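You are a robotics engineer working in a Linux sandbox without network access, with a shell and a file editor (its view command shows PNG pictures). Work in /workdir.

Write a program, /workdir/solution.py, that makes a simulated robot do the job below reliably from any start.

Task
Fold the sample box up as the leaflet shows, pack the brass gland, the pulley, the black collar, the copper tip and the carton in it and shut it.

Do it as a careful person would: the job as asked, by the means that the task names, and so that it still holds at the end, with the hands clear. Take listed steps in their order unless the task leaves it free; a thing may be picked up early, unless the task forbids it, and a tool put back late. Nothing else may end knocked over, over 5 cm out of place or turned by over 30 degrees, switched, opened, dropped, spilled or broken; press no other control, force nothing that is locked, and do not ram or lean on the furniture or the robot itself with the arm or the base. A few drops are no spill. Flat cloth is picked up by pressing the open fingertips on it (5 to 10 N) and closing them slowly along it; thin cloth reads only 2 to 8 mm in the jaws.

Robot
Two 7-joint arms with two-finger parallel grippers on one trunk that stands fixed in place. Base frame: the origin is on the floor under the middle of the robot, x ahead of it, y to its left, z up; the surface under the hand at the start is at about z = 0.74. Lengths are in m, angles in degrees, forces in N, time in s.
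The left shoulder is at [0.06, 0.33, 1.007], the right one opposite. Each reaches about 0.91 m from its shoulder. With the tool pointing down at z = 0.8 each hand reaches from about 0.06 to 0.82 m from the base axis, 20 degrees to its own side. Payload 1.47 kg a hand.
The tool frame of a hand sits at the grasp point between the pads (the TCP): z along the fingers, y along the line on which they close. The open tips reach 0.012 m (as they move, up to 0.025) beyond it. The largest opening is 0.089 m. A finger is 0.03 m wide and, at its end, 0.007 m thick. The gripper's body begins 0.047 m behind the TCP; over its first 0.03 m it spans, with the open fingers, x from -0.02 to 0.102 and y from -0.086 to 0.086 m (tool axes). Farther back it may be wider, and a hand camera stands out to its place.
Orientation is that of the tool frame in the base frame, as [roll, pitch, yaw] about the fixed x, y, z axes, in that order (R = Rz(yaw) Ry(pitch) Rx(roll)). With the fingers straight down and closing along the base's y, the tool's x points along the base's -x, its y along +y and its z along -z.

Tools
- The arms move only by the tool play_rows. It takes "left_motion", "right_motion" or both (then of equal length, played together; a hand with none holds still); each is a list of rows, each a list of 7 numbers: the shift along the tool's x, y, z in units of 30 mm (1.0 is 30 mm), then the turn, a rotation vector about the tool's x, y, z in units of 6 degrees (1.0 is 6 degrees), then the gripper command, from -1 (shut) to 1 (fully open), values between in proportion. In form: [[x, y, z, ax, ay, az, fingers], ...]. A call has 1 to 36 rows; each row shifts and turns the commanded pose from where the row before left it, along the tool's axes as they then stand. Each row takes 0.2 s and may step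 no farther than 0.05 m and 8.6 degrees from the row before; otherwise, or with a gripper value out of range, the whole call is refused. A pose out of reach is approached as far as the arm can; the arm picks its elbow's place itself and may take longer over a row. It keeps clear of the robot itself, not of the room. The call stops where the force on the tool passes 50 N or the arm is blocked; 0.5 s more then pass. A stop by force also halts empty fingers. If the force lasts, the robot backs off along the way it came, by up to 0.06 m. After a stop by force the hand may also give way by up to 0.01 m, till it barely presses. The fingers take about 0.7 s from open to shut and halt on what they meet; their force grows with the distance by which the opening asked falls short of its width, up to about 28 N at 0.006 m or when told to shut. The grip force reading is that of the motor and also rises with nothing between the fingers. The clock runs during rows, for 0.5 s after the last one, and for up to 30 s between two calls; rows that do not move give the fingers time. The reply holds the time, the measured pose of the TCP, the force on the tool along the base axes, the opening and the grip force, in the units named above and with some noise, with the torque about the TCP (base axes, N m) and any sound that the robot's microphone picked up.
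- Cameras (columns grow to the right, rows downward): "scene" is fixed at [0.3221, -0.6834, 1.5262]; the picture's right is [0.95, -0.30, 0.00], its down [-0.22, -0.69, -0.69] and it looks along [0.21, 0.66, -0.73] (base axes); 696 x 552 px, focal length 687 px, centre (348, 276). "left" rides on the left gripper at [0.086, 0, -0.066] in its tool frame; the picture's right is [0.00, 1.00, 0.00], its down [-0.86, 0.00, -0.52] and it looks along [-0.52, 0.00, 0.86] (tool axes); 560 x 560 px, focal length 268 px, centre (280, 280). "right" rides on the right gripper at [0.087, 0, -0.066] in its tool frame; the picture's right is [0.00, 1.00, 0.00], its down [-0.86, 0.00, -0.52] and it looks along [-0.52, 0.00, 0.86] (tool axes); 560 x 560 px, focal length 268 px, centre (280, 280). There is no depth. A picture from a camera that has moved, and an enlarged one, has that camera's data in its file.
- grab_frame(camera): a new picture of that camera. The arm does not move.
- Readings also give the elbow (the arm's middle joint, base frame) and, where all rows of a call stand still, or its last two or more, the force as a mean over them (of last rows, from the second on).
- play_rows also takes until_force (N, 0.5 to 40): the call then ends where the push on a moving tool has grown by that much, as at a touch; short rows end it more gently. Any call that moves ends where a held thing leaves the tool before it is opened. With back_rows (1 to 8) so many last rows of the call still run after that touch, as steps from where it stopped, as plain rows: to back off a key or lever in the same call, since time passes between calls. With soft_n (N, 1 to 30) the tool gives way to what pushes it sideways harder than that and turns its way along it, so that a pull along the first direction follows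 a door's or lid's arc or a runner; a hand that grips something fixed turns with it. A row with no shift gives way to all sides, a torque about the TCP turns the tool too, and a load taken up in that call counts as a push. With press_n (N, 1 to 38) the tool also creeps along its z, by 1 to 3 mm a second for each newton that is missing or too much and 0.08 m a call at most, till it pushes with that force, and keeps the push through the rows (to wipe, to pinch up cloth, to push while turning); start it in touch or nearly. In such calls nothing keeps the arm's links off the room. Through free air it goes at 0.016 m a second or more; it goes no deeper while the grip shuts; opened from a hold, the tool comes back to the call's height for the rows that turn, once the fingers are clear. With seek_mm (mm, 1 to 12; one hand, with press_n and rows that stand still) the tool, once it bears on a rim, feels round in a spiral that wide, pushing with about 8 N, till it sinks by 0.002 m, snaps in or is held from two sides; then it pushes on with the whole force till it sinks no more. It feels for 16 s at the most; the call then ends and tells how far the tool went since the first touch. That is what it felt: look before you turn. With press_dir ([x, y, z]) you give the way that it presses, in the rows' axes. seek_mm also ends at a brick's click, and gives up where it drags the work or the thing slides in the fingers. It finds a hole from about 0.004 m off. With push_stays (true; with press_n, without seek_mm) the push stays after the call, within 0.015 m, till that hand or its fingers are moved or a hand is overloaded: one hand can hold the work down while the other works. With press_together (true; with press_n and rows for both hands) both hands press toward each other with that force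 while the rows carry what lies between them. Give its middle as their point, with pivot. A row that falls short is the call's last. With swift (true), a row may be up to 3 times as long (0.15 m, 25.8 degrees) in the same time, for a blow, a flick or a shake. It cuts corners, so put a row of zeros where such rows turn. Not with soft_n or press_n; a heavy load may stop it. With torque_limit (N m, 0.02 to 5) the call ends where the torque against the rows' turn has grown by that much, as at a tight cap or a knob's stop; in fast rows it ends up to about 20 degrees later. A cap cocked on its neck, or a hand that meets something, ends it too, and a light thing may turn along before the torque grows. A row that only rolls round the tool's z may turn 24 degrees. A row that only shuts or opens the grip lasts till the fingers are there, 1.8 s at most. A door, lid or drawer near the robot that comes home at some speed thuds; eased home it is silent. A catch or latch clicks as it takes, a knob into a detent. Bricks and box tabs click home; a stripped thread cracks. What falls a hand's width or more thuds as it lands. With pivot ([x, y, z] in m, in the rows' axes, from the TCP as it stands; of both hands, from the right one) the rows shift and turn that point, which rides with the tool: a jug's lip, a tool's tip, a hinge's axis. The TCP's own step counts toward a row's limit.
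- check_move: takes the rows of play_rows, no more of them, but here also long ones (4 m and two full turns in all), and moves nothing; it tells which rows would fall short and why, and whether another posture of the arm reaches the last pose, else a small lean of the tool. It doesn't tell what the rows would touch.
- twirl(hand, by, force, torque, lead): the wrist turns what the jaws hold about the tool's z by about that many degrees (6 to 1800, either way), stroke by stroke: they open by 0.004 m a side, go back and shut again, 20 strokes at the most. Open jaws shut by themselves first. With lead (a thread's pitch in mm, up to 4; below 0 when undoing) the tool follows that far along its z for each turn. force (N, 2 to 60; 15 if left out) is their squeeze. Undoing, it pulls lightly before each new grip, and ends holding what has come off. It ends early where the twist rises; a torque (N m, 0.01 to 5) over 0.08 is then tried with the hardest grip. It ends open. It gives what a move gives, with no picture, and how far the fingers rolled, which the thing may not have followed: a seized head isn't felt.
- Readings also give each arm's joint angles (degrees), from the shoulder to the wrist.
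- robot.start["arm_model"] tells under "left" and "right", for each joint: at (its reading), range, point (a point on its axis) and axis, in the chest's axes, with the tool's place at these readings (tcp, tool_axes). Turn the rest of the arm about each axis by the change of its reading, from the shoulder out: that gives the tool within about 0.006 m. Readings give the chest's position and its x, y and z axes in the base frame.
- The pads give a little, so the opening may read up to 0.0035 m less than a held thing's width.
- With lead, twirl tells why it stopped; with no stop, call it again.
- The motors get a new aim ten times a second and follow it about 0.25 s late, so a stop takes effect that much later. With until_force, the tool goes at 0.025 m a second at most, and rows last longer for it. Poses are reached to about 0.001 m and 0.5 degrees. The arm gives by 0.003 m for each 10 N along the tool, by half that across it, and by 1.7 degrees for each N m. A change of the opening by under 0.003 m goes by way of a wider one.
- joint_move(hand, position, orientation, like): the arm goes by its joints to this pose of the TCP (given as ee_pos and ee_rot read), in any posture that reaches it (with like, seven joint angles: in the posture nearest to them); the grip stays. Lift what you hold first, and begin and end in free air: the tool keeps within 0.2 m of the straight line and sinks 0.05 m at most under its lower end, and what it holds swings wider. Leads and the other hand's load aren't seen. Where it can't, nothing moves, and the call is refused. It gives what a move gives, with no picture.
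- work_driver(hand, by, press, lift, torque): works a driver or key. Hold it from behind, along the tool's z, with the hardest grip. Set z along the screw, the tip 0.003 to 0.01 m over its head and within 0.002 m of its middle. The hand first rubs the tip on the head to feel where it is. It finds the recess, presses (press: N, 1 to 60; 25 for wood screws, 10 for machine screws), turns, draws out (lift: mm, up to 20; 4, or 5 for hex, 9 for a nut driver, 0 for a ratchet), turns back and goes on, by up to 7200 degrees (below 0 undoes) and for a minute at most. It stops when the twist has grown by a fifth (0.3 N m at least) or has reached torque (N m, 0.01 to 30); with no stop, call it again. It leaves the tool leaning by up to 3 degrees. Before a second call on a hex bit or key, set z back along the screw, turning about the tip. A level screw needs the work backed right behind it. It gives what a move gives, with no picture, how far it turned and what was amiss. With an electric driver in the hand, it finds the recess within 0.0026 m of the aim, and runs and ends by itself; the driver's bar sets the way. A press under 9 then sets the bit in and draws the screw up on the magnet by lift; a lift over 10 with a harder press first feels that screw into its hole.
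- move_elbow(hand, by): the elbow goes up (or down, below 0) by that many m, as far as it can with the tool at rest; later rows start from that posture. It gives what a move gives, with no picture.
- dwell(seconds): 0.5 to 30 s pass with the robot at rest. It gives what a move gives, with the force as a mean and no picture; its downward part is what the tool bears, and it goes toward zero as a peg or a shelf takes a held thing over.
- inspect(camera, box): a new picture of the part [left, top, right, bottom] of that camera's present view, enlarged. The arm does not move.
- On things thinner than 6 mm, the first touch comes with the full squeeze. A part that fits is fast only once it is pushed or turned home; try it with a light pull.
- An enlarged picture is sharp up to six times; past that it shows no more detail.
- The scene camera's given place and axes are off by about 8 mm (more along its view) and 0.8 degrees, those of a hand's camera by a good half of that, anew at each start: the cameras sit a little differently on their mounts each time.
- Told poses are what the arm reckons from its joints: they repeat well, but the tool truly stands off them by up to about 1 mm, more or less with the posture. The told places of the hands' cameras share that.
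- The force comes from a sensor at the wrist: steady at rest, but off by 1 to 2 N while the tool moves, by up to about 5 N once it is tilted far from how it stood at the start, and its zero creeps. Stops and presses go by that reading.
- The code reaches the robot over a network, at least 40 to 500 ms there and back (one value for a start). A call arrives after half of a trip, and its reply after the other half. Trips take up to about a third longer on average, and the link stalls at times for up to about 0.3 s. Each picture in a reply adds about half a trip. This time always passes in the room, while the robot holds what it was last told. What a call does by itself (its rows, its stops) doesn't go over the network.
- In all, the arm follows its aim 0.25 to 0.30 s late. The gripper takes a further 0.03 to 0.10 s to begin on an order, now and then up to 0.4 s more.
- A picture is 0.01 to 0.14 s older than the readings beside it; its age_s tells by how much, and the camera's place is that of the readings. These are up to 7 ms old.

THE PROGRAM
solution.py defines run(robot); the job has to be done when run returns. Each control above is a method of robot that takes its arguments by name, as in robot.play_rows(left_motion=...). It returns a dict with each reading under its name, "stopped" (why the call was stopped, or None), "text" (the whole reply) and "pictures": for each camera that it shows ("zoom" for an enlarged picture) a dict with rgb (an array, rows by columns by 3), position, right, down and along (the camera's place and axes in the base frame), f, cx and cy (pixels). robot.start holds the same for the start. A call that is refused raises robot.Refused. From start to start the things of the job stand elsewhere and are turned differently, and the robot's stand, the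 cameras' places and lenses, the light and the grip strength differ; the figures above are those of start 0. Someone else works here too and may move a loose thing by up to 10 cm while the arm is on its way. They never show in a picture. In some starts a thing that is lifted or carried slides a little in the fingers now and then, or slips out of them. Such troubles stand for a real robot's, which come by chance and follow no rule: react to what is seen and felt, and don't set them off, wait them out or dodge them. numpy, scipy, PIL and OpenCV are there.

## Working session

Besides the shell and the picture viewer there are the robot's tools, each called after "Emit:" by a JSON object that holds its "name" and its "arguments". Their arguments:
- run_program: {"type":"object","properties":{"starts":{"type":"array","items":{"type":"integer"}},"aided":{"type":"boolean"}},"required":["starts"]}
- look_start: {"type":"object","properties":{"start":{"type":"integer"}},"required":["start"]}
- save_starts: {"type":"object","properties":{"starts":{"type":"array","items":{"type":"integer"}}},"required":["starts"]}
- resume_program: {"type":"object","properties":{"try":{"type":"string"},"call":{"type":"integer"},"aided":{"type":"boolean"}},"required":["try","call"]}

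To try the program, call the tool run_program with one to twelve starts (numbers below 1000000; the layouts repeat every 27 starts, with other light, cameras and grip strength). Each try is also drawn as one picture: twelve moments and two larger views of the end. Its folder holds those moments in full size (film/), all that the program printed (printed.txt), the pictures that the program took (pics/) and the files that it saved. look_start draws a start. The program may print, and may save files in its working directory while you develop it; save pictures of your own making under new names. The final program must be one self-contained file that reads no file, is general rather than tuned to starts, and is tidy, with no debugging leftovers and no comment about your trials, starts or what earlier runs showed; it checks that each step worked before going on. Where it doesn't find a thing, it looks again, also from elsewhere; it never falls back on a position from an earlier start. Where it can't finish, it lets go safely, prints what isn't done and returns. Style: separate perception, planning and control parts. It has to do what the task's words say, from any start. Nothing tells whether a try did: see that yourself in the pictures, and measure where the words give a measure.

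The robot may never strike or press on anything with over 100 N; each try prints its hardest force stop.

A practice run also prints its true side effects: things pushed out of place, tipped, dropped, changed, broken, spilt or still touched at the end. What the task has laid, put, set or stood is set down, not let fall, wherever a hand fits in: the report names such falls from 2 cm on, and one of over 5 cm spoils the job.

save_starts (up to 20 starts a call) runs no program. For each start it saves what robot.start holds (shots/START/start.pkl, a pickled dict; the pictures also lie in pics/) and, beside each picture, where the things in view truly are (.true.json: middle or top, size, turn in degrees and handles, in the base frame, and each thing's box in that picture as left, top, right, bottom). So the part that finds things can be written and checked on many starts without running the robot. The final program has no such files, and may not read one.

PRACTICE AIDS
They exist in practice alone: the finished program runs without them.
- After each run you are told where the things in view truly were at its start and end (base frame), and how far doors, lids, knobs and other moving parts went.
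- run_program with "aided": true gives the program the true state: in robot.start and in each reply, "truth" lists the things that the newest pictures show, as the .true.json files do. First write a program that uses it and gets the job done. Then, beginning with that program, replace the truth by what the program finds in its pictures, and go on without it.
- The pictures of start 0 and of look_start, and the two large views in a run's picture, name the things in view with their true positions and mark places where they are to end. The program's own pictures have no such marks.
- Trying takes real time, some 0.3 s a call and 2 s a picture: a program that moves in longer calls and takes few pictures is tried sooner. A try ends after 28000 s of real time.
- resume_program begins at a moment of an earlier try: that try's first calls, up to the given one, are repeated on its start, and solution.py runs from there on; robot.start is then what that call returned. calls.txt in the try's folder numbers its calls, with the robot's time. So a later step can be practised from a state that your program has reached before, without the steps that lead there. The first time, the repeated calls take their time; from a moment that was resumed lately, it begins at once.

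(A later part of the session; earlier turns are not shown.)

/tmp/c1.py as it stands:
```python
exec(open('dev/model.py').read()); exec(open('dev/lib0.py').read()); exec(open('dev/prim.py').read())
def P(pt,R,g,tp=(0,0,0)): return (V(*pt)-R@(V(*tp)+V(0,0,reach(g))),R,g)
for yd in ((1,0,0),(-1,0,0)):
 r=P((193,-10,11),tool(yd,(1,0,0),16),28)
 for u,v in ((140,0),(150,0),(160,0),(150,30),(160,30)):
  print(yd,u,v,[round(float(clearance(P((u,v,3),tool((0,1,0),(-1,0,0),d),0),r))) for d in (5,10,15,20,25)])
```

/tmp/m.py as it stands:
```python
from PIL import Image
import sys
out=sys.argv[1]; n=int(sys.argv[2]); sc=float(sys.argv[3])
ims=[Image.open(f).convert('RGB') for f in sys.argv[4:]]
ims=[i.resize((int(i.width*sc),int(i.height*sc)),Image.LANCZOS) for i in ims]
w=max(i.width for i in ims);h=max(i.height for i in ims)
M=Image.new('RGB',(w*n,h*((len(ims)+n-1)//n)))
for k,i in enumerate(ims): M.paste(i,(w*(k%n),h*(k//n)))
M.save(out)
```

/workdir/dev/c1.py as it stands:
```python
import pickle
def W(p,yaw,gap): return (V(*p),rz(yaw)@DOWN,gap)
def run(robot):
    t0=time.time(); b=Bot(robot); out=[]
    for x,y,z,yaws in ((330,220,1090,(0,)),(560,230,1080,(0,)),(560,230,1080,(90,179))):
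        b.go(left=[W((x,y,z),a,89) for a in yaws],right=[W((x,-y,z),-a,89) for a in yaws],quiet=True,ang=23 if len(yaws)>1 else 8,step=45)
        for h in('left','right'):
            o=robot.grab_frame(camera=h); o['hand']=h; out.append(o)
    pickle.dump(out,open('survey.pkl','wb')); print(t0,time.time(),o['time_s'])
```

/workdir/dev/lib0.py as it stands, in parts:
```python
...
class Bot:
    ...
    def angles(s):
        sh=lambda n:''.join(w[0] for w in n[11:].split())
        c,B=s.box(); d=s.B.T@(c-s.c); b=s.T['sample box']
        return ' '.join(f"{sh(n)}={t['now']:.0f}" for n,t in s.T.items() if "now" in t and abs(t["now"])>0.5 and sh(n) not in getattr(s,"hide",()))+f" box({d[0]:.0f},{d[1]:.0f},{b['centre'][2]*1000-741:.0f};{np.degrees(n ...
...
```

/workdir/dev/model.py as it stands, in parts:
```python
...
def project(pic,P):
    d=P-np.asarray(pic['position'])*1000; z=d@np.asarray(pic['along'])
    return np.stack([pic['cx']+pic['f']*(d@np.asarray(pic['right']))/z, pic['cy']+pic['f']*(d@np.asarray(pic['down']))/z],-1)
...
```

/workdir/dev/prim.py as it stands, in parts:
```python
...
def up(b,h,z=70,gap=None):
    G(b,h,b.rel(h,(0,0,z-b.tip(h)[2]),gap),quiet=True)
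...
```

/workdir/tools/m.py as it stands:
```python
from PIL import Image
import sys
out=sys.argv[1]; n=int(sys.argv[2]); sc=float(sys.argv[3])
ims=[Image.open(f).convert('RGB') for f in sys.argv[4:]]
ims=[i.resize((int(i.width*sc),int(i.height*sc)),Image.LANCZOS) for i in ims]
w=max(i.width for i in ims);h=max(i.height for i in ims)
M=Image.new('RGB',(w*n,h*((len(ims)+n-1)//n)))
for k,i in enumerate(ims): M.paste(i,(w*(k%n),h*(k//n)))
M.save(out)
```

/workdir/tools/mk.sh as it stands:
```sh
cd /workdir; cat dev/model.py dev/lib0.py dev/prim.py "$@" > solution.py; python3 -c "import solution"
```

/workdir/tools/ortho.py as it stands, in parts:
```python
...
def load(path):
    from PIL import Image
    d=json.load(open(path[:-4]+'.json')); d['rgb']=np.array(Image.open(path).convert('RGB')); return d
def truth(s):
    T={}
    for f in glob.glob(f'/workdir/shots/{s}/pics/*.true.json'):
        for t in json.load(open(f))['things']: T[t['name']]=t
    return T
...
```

Emit:
{"name": "run_program", "arguments": {"starts": [17], "aided": true}}

```text
start 17: the program crashed; ended at 10 s after 9 calls; force stops 0; side effects: none; picture: runs/044_start17/film.png
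truly, at the start (base frame, m): sample box middle [0.554, 0.112, 0.741], turned 85.0 degrees; brass gland middle [0.532, 0.376, 0.753], turned -179.0 degrees; sample box inside top [0.553, 0.112, 0.743], turned 85.0 degrees; pulley middle [0.519, 0.296, 0.75], turned 164.0 degrees; black collar middle [0.793, 0.331, 0.749], turned -133.0 degrees; copper tip middle [0.527, -0.159, 0.755], turned 169.0 degrees; carton middle [0.646, -0.045, 0.751], turned -166.0 degrees; sample box left side middle [0.544, 0.003, 0.741], turned to -0.0 degrees (shut 90.0, open 0.0); sample box left front ear middle [0.638, -0.005, 0.741], turned to -0.0 degrees (shut 90.0, open 0.0); sample box left back ear middle [0.454, 0.012, 0.741], turned to 0.0 degrees (shut 90.0, open 0.0); sample box right back ear middle [0.473, 0.229, 0.741], turned to 0.0 degrees (shut 90.0, open 0.0); sample box right lid wing middle [0.383, 0.227, 0.741], turned to 0.0 degrees (shut 90.0, open 0.0); sample box front wall middle [0.646, 0.104, 0.741], turned to -0.0 degrees (shut 90.0, open 0.0); sample box right side middle [0.564, 0.221, 0.741], turned to -0.0 degrees (shut 90.0, open 0.0); sample box wall top middle [0.671, 0.102, 0.741], turned to 0.0 degrees (shut 90.0, open 0.0); sample box back wall middle [0.463, 0.12, 0.741], turned to -0.0 degrees (shut 90.0, open 0.0)
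truly, at the end (base frame, m): sample box middle [0.554, 0.112, 0.741], turned 85.0 degrees; brass gland middle [0.532, 0.376, 0.753], turned -179.0 degrees; sample box inside top [0.553, 0.112, 0.743], turned 85.0 degrees; pulley middle [0.519, 0.296, 0.75], turned 164.0 degrees; black collar middle [0.793, 0.331, 0.749], turned -133.0 degrees; copper tip middle [0.527, -0.159, 0.755], turned 169.0 degrees; carton middle [0.646, -0.045, 0.751], turned -166.0 degrees; sample box right side middle [0.564, 0.221, 0.741], turned to -0.0 degrees (shut 90.0, open 0.0); sample box right back ear middle [0.473, 0.229, 0.741], turned to 0.0 degrees (shut 90.0, open 0.0); sample box right front ear middle [0.658, 0.212, 0.741], turned to -0.0 degrees (shut 90.0, open 0.0); sample box back wall middle [0.463, 0.12, 0.741], turned to -0.0 degrees (shut 90.0, open 0.0); sample box front wall middle [0.646, 0.104, 0.741], turned to -0.0 degrees (shut 90.0, open 0.0); sample box wall top middle [0.671, 0.102, 0.741], turned to 0.0 degrees (shut 90.0, open 0.0); sample box right lid wing middle [0.383, 0.227, 0.741], turned to 0.0 degrees (shut 90.0, open 0.0); sample box inner wall middle [0.697, 0.099, 0.741], turned to 0.0 degrees (shut 90.0, open 0.0); leaflet middle [0.865, -0.231, 0.873], turned -82.0 degrees
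truly, parts that move: sample box left side turns from 90 (shut) to 0 (open) degrees: -0 at the start, -0 to -0 on the way, -0 at the end; sample box left front ear turns from 90 (shut) to 0 (open) degrees: -0 at the start, -0 to -0 on the way, -0 at the end; sample box left back ear turns from 90 (shut) to 0 (open) degrees: 0 at the start, 0 to 0 on the way, 0 at the end; sample box right back ear turns from 90 (shut) to 0 (open) degrees: 0 at the start, 0 to 0 on the way, 0 at the end; sample box right lid wing turns from 90 (shut) to 0 (open) degrees: 0 at the start, 0 to 0 on the way, 0 at the end; sample box front wall turns from 90 (shut) to 0 (open) degrees: -0 at the start, -0 to -0 on the way, -0 at the end; sample box right side turns from 90 (shut) to 0 (open) degrees: -0 at the start, -0 to -0 on the way, -0 at the end; sample box wall top turns from 90 (shut) to 0 (open) degrees: 0 at the start, 0 to 0 on the way, 0 at the end
Traceback (most recent call last):
  File "solution.py", line 248, in run
    pickle.dump(out,open('survey.pkl','wb')); print(t0,time.time(),o['time_s'])
                                                                   ~^^^^^^^^^^
KeyError: 'time_s'
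```

```bash
cd /workdir; sed -i "s/; print(t0,time.time(),o\['time_s'\])//" dev/c1.py; sh tools/mk.sh dev/c1.py; python3 - <<'E'
import pickle,numpy as np
from PIL import Image
S=pickle.load(open('runs/044_start17/survey.pkl','rb'))
print(S[0].keys(), S[0]['text'][:300]); print({k:v for k,v in S[0]['pictures']['left'].items() if k!='rgb'})
ims=[list(o['pictures'].values())[0]['rgb'] for o in S]
Image.fromarray(np.vstack([np.hstack(ims[0::2]),np.hstack(ims[1::2])])).save('/tmp/a.png')
for t in S[-1]['truth']:
    if t['name']=='leaflet': print(t)
E
```

```text
dict_keys(['stopped', 'text', 'taken', 'truth', 'pictures', 'hand']) taken
{'position': array([0.2445, 0.22  , 1.1559]), 'right': array([-0.0019,  1.    ,  0.0024]), 'down': array([8.559e-01, 4.000e-04, 5.171e-01]), 'along': array([ 0.5171,  0.0031, -0.8559]), 'f': 268.2, 'cx': 280.0, 'cy': 280.0, 'age_s': 0.114}
{'name': 'leaflet', 'centre': [0.865, -0.231, 0.873], 'size': [0.42, 0.193, 0.265], 'yaw': -82.0, 'tilt': 0, 'foot_top_z': [0.74, 1.005]}
```

View /tmp/a.png

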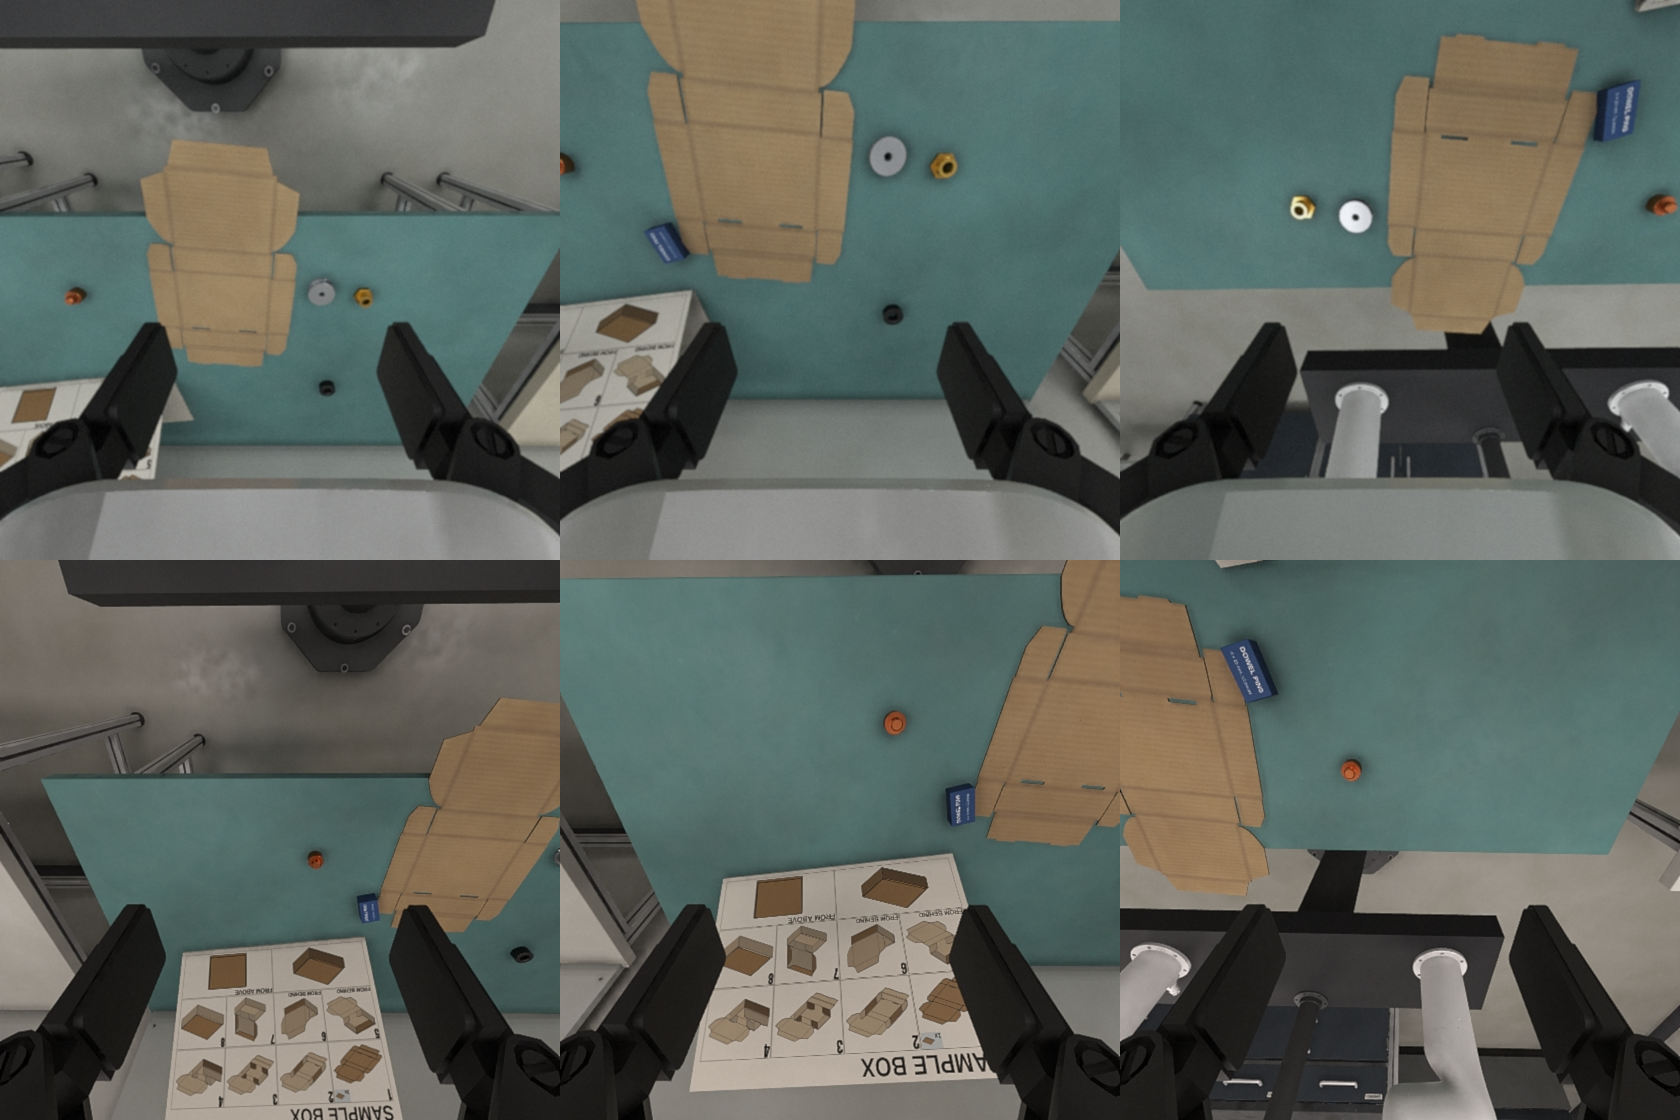

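```bash
cd /workdir; for r in 029 030 031; do echo == $r; tail -12 runs/${r}_start11/solution.py | grep -n "def run" -A2 | cut -c1-160; cut -c1-170 runs/${r}_start11/printed.txt | sed 's/lbe=[0-9]* //;s/rbe=[0-9]* //' | tail -16; done
```

```text
== 029
11:def run(robot):
12-    b=Bot(robot); up(b,'left',75); pinch_side(b,'left'); b.sync(); roll(b)
  File "<frozen runpy>", line 88, in _run_code
  File "solution.py", line 252, in run
    b=Bot(robot); up(b,'left',75); pinch_side(b,'left'); b.sync(); roll(b)
                                                                   ~~~~^^^
  File "solution.py", line 247, in roll
    G(b,h,[c_f(b,-1,a,p,30,36)])
    ~^^^^^^^^^^^^^^^^^^^^^^^^^^^
  File "solution.py", line 170, in G
    def G(b,h,w,**kw): return b.go(**{h:w},**kw)
                              ~~~~^^^^^^^^^^^^^^
  File "solution.py", line 104, in go
    if cl<2 and not getattr(s,'touch',False): raise RuntimeError('hands meet')
                                              ^^^^^^^^^^^^^^^^^^^^^^^^^^^^^^^^
RuntimeError: hands meet
== 030
   !! hands clearance 0
Traceback (most recent call last):
  File "solution.py", line 243, in run
    G(b,'left',[b.P((-65,170,120),tool((-1,0,0)),0),b.P((-65,130,100),R,0,tp),b.P((-65.6,68,60),R,0,tp),b.P((-65.6,68,54),R,0,tp)])
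    ~^^^^^^^^^^^^^^^^^^^^^^^^^^^^^^^^^^^^^^^^^^^^^^^^^^^^^^^^^^^^^^^^^^^^^^^^^^^^^^^^^^^^^^^^^^^^^^^^^^^^^^^^^^^^^^^^^^^^^^^^^^^^^^
  File "solution.py", line 170, in G
    def G(b,h,w,**kw): return b.go(**{h:w},**kw)
                              ~~~~^^^^^^^^^^^^^^
  File "solution.py", line 104, in go
    if cl<2 and not getattr(s,'touch',False): raise RuntimeError('hands meet')
                                              ^^^^^^^^^^^^^^^^^^^^^^^^^^^^^^^^
RuntimeError: hands meet
== 031
   !! hands clearance 0
Traceback (most recent call last):
  File "solution.py", line 243, in run
    G(b,'left',[b.P((50,200,110),DOWN,0),b.P((-20,230,110),R,0,tp),b.P((-65,160,80),R,0,tp),b.P((-65.6,72,58),R,0,tp),b.P((-65.6,72,54),R,0,tp)])
    ~^^^^^^^^^^^^^^^^^^^^^^^^^^^^^^^^^^^^^^^^^^^^^^^^^^^^^^^^^^^^^^^^^^^^^^^^^^^^^^^^^^^^^^^^^^^^^^^^^^^^^^^^^^^^^^^^^^^^^^^^^^^^^^^^^^^^^^^^^^^^
  File "solution.py", line 170, in G
    def G(b,h,w,**kw): return b.go(**{h:w},**kw)
                              ~~~~^^^^^^^^^^^^^^
  File "solution.py", line 104, in go
    if cl<2 and not getattr(s,'touch',False): raise RuntimeError('hands meet')
                                              ^^^^^^^^^^^^^^^^^^^^^^^^^^^^^^^^
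RuntimeError: hands meet
```

```bash
cd /workdir; cut -c1-150 runs/029_start11/printed.txt | sed 's/lbe=[0-9]* //;s/rbe=[0-9]* //' | head -16; echo; cut -c1-150 runs/026_start11/printed.txt | sed 's/lbe=[0-9]* //;s/rbe=[0-9]* //' | tail -26; echo; tail -14 runs/034_start11/solution.py | cut -c1-200; cut -c1-190 runs/034_start11/printed.txt | sed 's/lbe=[0-9]* //;s/rbe=[0-9]* //;s/.fe=[0-9]* //g' | tail -14
```

```text
   off left [-3.9  5.1 -4.9]
4 t139 L tip[10.2 87.  17.7] F[-3.3  2.2 14.2] g2.9  ls=91 iw=18 lfe=66 rs=74 box(-5,1,0;0,0)
5 t140 R tip[-129.2  -13.7   10.5] F[-0.6  0.4 -0.3] g60.1  ls=91 iw=18 lfe=66 rs=74 box(0,-1,0;0,0)
6 t142 R tip[-106.   -16.1   40.2] F[-3.3 -0.9 -0.3] g50.0  ls=90 iw=44 fw=7 lfe=66 rs=74 box(2,-2,0;1,0)
7 t143 R tip[-104.   -16.7   48. ] F[-3.3 -0.2 -1.9] g36.7  ls=89 iw=50 fw=8 lfe=67 rs=74 box(2,-2,0;1,0)
8 t144 R tip[-83.7 -16.1  64. ] F[-0.1  0.4 -0.4] g36.0  ls=90 iw=22 lfe=67 rs=74 box(3,-1,0;1,0)
9 t145 R tip[-61.5 -14.3  71.3] F[ 0.   0.3 -0.1] g36.0  ls=90 lfe=67 iw=22 rs=74 box(3,-1,0;1,0)
10 t146 R tip[-36.6 -14.   67.9] F[-0.3  0.4 -0.5] g36.0  ls=90 lfe=67 rs=74 iw=22 box(3,-1,0;1,0)
   !! hands clearance 2
Traceback (most recent call last):
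  File "solution.py", line 252, in run
    b=Bot(robot); up(b,'left',75); pinch_side(b,'left'); b.sync(); roll(b)

1 t162 R tip[-61.4   0.6  19.8] F[ 3.6 -1.2  1.4] g17.6  wt=27 iw=133 fw=90 lfe=90 rfe=90 ls=90 rs=90 box(0,0,0;-0,0)
2 t163 R tip[-62.5   0.7  19.8] F[5.1 0.  1.2] g15.1  wt=33 iw=131 fw=91 lfe=90 rfe=90 ls=90 rs=90 box(0,0,0;-0,0)
3 t165 R tip[-63.2   0.7  19.6] F[ 3.8 -1.2  3.3] g14.0  wt=38 iw=129 fw=91 lfe=90 rfe=90 ls=90 rs=90 box(0,0,0;-0,0)
4 t166 R tip[-64.6   0.7  18.3] F[-0.4 -4.   8.9] g11.2  wt=48 iw=126 fw=91 lfe=90 rfe=90 ls=90 rs=90 box(0,0,0;-0,0)
5 t167 R tip[-65.6   0.7  17.2] F[-3.7 -6.9 15.8] g9.4  wt=57 iw=122 fw=91 lfe=90 rfe=90 ls=90 rs=90 box(0,0,0;-0,0)
6 t168 R tip[-65.4   0.9  17. ] F[-6.2 -9.5 23.5] g9.4  wt=58 iw=121 fw=91 lfe=90 rfe=90 ls=90 rs=90 box(0,0,0;-0,0)
7 t170 R tip[-65.3   1.2  16.5] F[ -8.5 -11.5  30.1] g9.4  wt=59 iw=120 fw=91 lfe=90 rfe=90 ls=90 rs=90 box(0,0,0;-0,0)
8 t172 R tip[-65.1   1.2  16.6] F[-1.9  0.2 -0.4] g9.4  wt=59 iw=120 fw=91 lfe=90 rfe=90 ls=90 rs=90 box(0,0,0;0,0)
9 t173 R tip[-65.    1.1  16.6] F[ 0.6  0.4 -0.3] g9.4  wt=59 iw=120 fw=91 lfe=90 rfe=90 ls=90 rs=90 box(1,0,0;0,0)
11 t175 R tip[-65.7   1.8   1. ] F[ 1.5 -0.7  6.6] g30.2  fw=90 iw=122 wt=50 lfe=90 rfe=90 ls=90 rs=89 box(1,0,0;0,0)
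12 t177 R tip[-66.9   0.9  64.4] F[-0.2 -0.4 -0.6] g29.5  iw=75 wt=32 fw=51 ls=79 lfe=78 rfe=78 rs=79 box(1,0,0;0,0)
Traceback (most recent call last):
  File "solution.py", line 246, in run
    G(b,h,[b.P((-65.6,0,80),R,30)])
    ~^^^^^^^^^^^^^^^^^^^^^^^^^^^^^^
  File "solution.py", line 169, in G
    def G(b,h,w,**kw): return b.go(**{h:w},**kw)
                              ~~~~^^^^^^^^^^^^^^
  File "solution.py", line 127, in go
    if np.linalg.norm(e)>(25 if h in s.dirty else 4): s.report(D,o); raise RuntimeError(f'off {h} {e}')
                                                                     ^^^^^^^^^^^^^^^^^^^^^^^^^^^^^^^^^^
RuntimeError: off right [ -0.8   1.1 -15.6]

    return o
def run(robot):
    b=Bot(robot); b.both=True; h='right'
    b.cmd[h]=(*b.meas(h),10.5); b.cmd['left']=(*b.meas('left'),0)
    o=G(b,'left',[b.rel('left',(0,0,0))]*7,press_n=25,press_dir=tdir(b,'left',-UP),push_stays=True)
    for g in (7,4,0):
        o=G(b,h,[b.rel(h,(0,0,0),g)]*4); print(o['right_gripper_force'])
    o=G(b,'left',[b.rel('left',(0,0,0))]*7,press_n=35,press_dir=tdir(b,'left',-UP),push_stays=True)
    for g in (10,0):
        o=G(b,h,[b.rel(h,(0,0,0),g)]*4); print(o['right_gripper_force'])
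    print(o['text'])
    G(b,'left',b.rel('left',(0,0,30)));G(b,'left',b.rel('left',(0,100,10)))
    G(b,h,[b.rel(h,(0,0,0),30)]*3); up(b,h,90)
    b.snap('scene','g2',(-40,0,30),260)
right_mean force: [-1.1, 0.08, -0.38]
right_torque: [0.1, -0.02, 0.13]
right_finger_gap: 0.0097
right_gripper_force: 27.8
right_joint angles: [85.3, 39.8, -47.8, 109.4, 40.0, 49.3, -62.0]
right_elbow: [0.116, -0.1192, 1.21]
right joints allow a turn about the tool's z of: [250.0, -180.0]
chest position: [-0.0006, -0.0001, 1.007]
chest axes: [[1.0, 0.0, 0.0005], [0.0, 1.0, 0.0], [-0.0005, 0.0, 1.0]]
   !! hands clearance 0
8 t201 L tip[-65.9  65.1  74.8] F[-0.8 -0.6 -0.2] g0.0 R tip[-63.3   1.   16.5] F[ 0.2 -0.2  0. ] g9.7  wt=88 iw=93 fw=90 ls=89 rs=89 box(2,-2,1;-0,0)
   !! hands clearance 6
9 t202 L tip[-65.9 164.2  87.1] F[-0.4 -0.9  0. ] g0.0 R tip[-64.5   1.2  16.4] F[-0.1 -0.5  0.1] g9.7  wt=88 iw=93 fw=90 ls=89 rs=89 box(1,-1,1;-0,0)
10 t204 L tip[-65.6 164.8  86.9] F[-0.5 -0.3  0.1] g0.0 R tip[-64.5   1.2  16.5] F[ 0.1 -0.3 -0.3] g30.2  wt=86 iw=93 fw=89 ls=89 rs=89 box(1,-1,0;0,0)
```

```bash
mkdir -p /workdir/src; cd /workdir
cat > src/1_base.py <<'E'
"""Folds a mailer box from its flat blank, packs five parts in it and shuts it.

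Lengths are in mm, angles in degrees, forces in N. The box frame has its origin on the table under the
middle of the box's floor: u points to the lid, v to the left, w up.
"""
import itertools
import re
from collections import namedtuple

import cv2
import numpy as np
from scipy.optimize import least_squares, linear_sum_assignment
from scipy.spatial.transform import Rotation

# ======================================================================================================
# Geometry
# ======================================================================================================

TABLE_Z = 740.0
HANDS = ("left", "right")
SIGN = {"left": 1, "right": -1}
OTHER = {"left": "right", "right": "left"}
U, V, W = np.eye(3)
DOWN = np.diag([-1.0, 1.0, -1.0])


class Trouble(Exception):
    """A step did not work."""


def vec(*values):
    return np.array(values, float)


def sin(angle):
    return np.sin(np.radians(angle))


def cos(angle):
    return np.cos(np.radians(angle))


def wrap(angle, period=360):
    return (angle + period / 2) % period - period / 2


def turn(axis, angle):
    return Rotation.from_rotvec(np.radians(angle) * np.asarray(axis) / np.linalg.norm(axis)).as_matrix()


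def heading(direction):
    return np.degrees(np.arctan2(direction[1], direction[0]))


class Place(namedtuple("Place", "x y yaw")):
    """A frame that lies on the table."""

    @property
    def axes(self):
        c, s = cos(self.yaw), sin(self.yaw)
        return np.array([[c, -s, 0], [s, c, 0], [0, 0, 1]])

    @property
    def xy(self):
        return vec(self.x, self.y)

    def to_base(self, points):
        return np.asarray(points, float) @ self.axes.T + (self.x, self.y, TABLE_Z)

    def to_local(self, points):
        return (np.asarray(points, float) - (self.x, self.y, TABLE_Z)) @ self.axes


ROOM = Place(0.0, 0.0, 0.0)


def prism(outline, low, high):
    return np.array([(x, y, z) for z in (low, high) for x, y in outline], float)


def rectangle(x0, x1, y0, y1):
    return [(x0, y0), (x1, y0), (x1, y1), (x0, y1)]


def disc(diameter, corners=24):
    return [(diameter / 2 * cos(a), diameter / 2 * sin(a)) for a in np.arange(corners) * 360 / corners]


E
cat > src/2_models.py <<'E'
# ======================================================================================================
# Models of the box, the parts and the gripper: each is a list of convex solids
# ======================================================================================================

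CARD = 3.0
Panel = namedtuple("Panel", "parent hinge outward outlines")


def box_panels():
    """The blank, panel by panel: the panel it hangs on, a point of the crease, the way it extends."""
    panels = {
        "floor": Panel(None, None, None, [rectangle(-69.1, 69.2, -86.6, 86.6)]),
        "front wall": Panel("floor", -69.1 * U, -U, [rectangle(-114, -69.1, -87.7, 87.7)]),
        "wall top": Panel("front wall", -114 * U, -U, [rectangle(-120.8, -114, -85, 85)]),
        "inner wall": Panel("wall top", -120.8 * U, -U, [
            [(-120.8, -83.6), (-120.8, 83.6), (-163.2, 80.6), (-163.2, -80.6)],
            rectangle(-166.2, -160, 32, 63), rectangle(-166.2, -160, -63, -32)]),
        "back wall": Panel("floor", 69.2 * U, U, [rectangle(69.2, 114.3, -86.2, 86.2)]),
        "lid": Panel("back wall", 114.3 * U, U, [rectangle(114.3, 242.6, -82.5, 82.5)]),
        "flap": Panel("lid", 242.6 * U, U, [[(242.6, -77), (242.6, 77), (278.1, 65.3), (278.1, -65.3)]]),
    }
    for side, s in SIGN.items():
        def mirrored(outline):
            return [[(u, s * v) for u, v in outline]]
        panels[side + " side"] = Panel("floor", s * 86.6 * V, s * V, mirrored(rectangle(-66.1, 66.1, 86.6, 131.2)))
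        panels[side + " front ear"] = Panel(side + " side", -65.6 * U, -U, mirrored(
            [(-65.6, 89.5), (-123.8, 89.5), (-123.8, 119), (-104.3, 129), (-65.6, 129)]))
        panels[side + " back ear"] = Panel(side + " side", 65.7 * U, U, mirrored(
            [(65.7, 89.5), (118, 89.5), (118, 119), (98.3, 129), (65.7, 129)]))
        panels[side + " wing"] = Panel("lid", s * 81.6 * V, s * V, mirrored(
            [(120.3, 81.6), (121.6, 88.5), (126.7, 96.2), (134.8, 103.5), (146, 110.7), (160.7, 118.5),
             (220.7, 118.5), (234.5, 81.6)]))
    return panels


PANELS = box_panels()


def box_solids(folds):
    """The solids of each panel in the box frame, with the creases at the given angles."""
    frames, solids = {}, {}
    for name, panel in PANELS.items():
        axes, shift = frames.get(panel.parent, (np.eye(3), np.zeros(3)))
        if folds.get(name):
            hinge, bend = panel.hinge + CARD / 2 * W, turn(np.cross(panel.outward, W), folds[name])
            axes, shift = axes @ bend, shift + axes @ (hinge - bend @ hinge)
        frames[name] = axes, shift
        solids[name] = [prism(outline, 0, CARD) @ axes.T + shift for outline in panel.outlines]
    return solids


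def joined(solids):
    return [solid for group in solids.values() for solid in group]


Part = namedtuple("Part", "solids width height period tint")
PARTS = {
    "pulley": Part([prism(disc(48), 0, 20)], 48, 20, 0, (0.0, 0.03)),
    "carton": Part([prism(rectangle(-29, 29, -18, 18), 0, 22)], 36, 22, 180, (-0.5, 0.5)),
    "black collar": Part([prism(disc(38), 0, 18)], 38, 18, 0, (0.0, 0.0)),
    "brass gland": Part([prism(disc(37, 6), 0, 12), prism(disc(24), 0, 26)], 32, 26, 60, (0.25, -0.9)),
    "copper tip": Part([prism(disc(28), 0, 20), prism(disc(14), 0, 30)], 28, 30, 0, (0.75, -0.6)),
}


def fingertip_reach(gap):
    """How far the fingertips stand beyond the TCP: the fingers swing on 55 mm links."""
    return np.sqrt(55 ** 2 - (gap / 2 - 9) ** 2) - 29.9


def gripper_solids(gap):
    """The fingers, their links and the gripper's body in the tool frame."""
    def block(xs, ys, zs):
        return np.array(list(itertools.product(xs, ys, zs)), float)
    tip, half = fingertip_reach(gap), gap / 2
    solids = [np.vstack([block((-22, 22), (-47, 47), (-47,)), block((-30, 30), (-50, 50), (-100,))])]
    for s in (-1, 1):
        knuckle = block((-14, 14), (s * (half + 4), s * (half + 44)), (tip - 58, tip - 70))
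        solids.append(np.vstack([block((-15, 15), (s * half, s * (half + 6)), (tip, tip - 42)),
                                 block((-11, 11), (s * half, s * (half + 13)), (tip - 9,)), knuckle]))
        solids.append(np.vstack([knuckle, block((-14, 14), (s * 14, s * 48), (-78, -98))]))
    return solids


E
cat > /tmp/t1.py <<'E'
import pickle,json,glob,numpy as np,cv2
exec(open('/workdir/src/1_base.py').read()+open('/workdir/src/2_models.py').read())
import sys; sys.path.insert(0,'/workdir/tools'); from ortho import project,truth
out={}; tiles={n:[] for n in PARTS}
for s in list(range(20))+list(range(27,47)):
    st=pickle.load(open(f'/workdir/shots/{s}/start.pkl','rb')); T=truth(s)
    for h in HANDS:
        p=st['pictures'][h]; im=p['rgb'].astype(float); L=np.log(cv2.blur(im,(3,3))+4); c=np.stack([L[...,0]-L[...,1],L[...,2]-L[...,1],L[...,1]],-1)
        def at(P,r=2):
            x,y=project(p,np.array(P,float))
            if not(15<x<545 and 15<y<310): return None
            return np.median(c[int(y)-r:int(y)+r+1,int(x)-r:int(x)+r+1].reshape(-1,3),0),int(x),int(y)
        X,Y=np.meshgrid(np.arange(450,800,10),np.arange(-500,500,10)); x,y=project(p,np.stack([X,Y,X*0+740],-1).astype(float)); m=(x>0)&(x<559)&(y>0)&(y<320)
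        cc=c[y[m].astype(int),x[m].astype(int)]; tb=np.median(cc[cc[:,0]<-0.15],0); out.setdefault('table',[]).append(tb)
        for n in ['sample box']+list(PARTS):
            if n in T:
                a=at(np.array(T[n]['centre'])*1000,5)
                if a is not None:
                    out.setdefault(n,[]).append(a[0]-[0,0,tb[2]])
                    if n in PARTS and 30<a[1]<530 and a[2]>30: tiles[n].append(cv2.resize(p['rgb'][a[2]-28:a[2]+28,a[1]-28:a[1]+28],(84,84),interpolation=cv2.INTER_CUBIC))
np.set_printoptions(precision=2,suppress=True)
for n,v in out.items(): v=np.array(v); print(n,len(v),'min',v.min(0),'med',np.median(v,0),'max',v.max(0))
cv2.imwrite('/tmp/a.png',np.vstack([np.hstack(t[:16]) for t in tiles.values()])[...,::-1])
E
python3 /tmp/t1.py; python3 tools/m.py /tmp/b.png 5 0.55 runs/041_start11/p_*.png
```

```text
table 80 min [-0.42 -0.12  4.53] med [-0.3  -0.04  4.79] max [-0.21  0.08  5.06]
sample box 78 min [ 0.09 -0.41 -0.18] med [ 0.19 -0.31  0.03] max [ 0.26 -0.19  0.2 ]
pulley 37 min [-0.09 -0.07 -0.52] med [ 0.01 -0.03  0.17] max [0.07 0.09 0.71]
black collar 36 min [-0.4  -0.09 -1.48] med [-0.14 -0.02 -1.02] max [ 0.08  0.1  -0.57]
brass gland 43 min [ 0.05 -0.98 -1.31] med [ 0.22 -0.8  -0.28] max [ 0.35 -0.53  0.22]
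carton 37 min [-0.36  0.13 -0.7 ] med [-0.23  0.3  -0.27] max [-0.11  0.45  0.11]
copper tip 35 min [ 0.22 -0.68 -0.93] med [ 0.59 -0.51 -0.44] max [ 0.79 -0.32  0.2 ]
```

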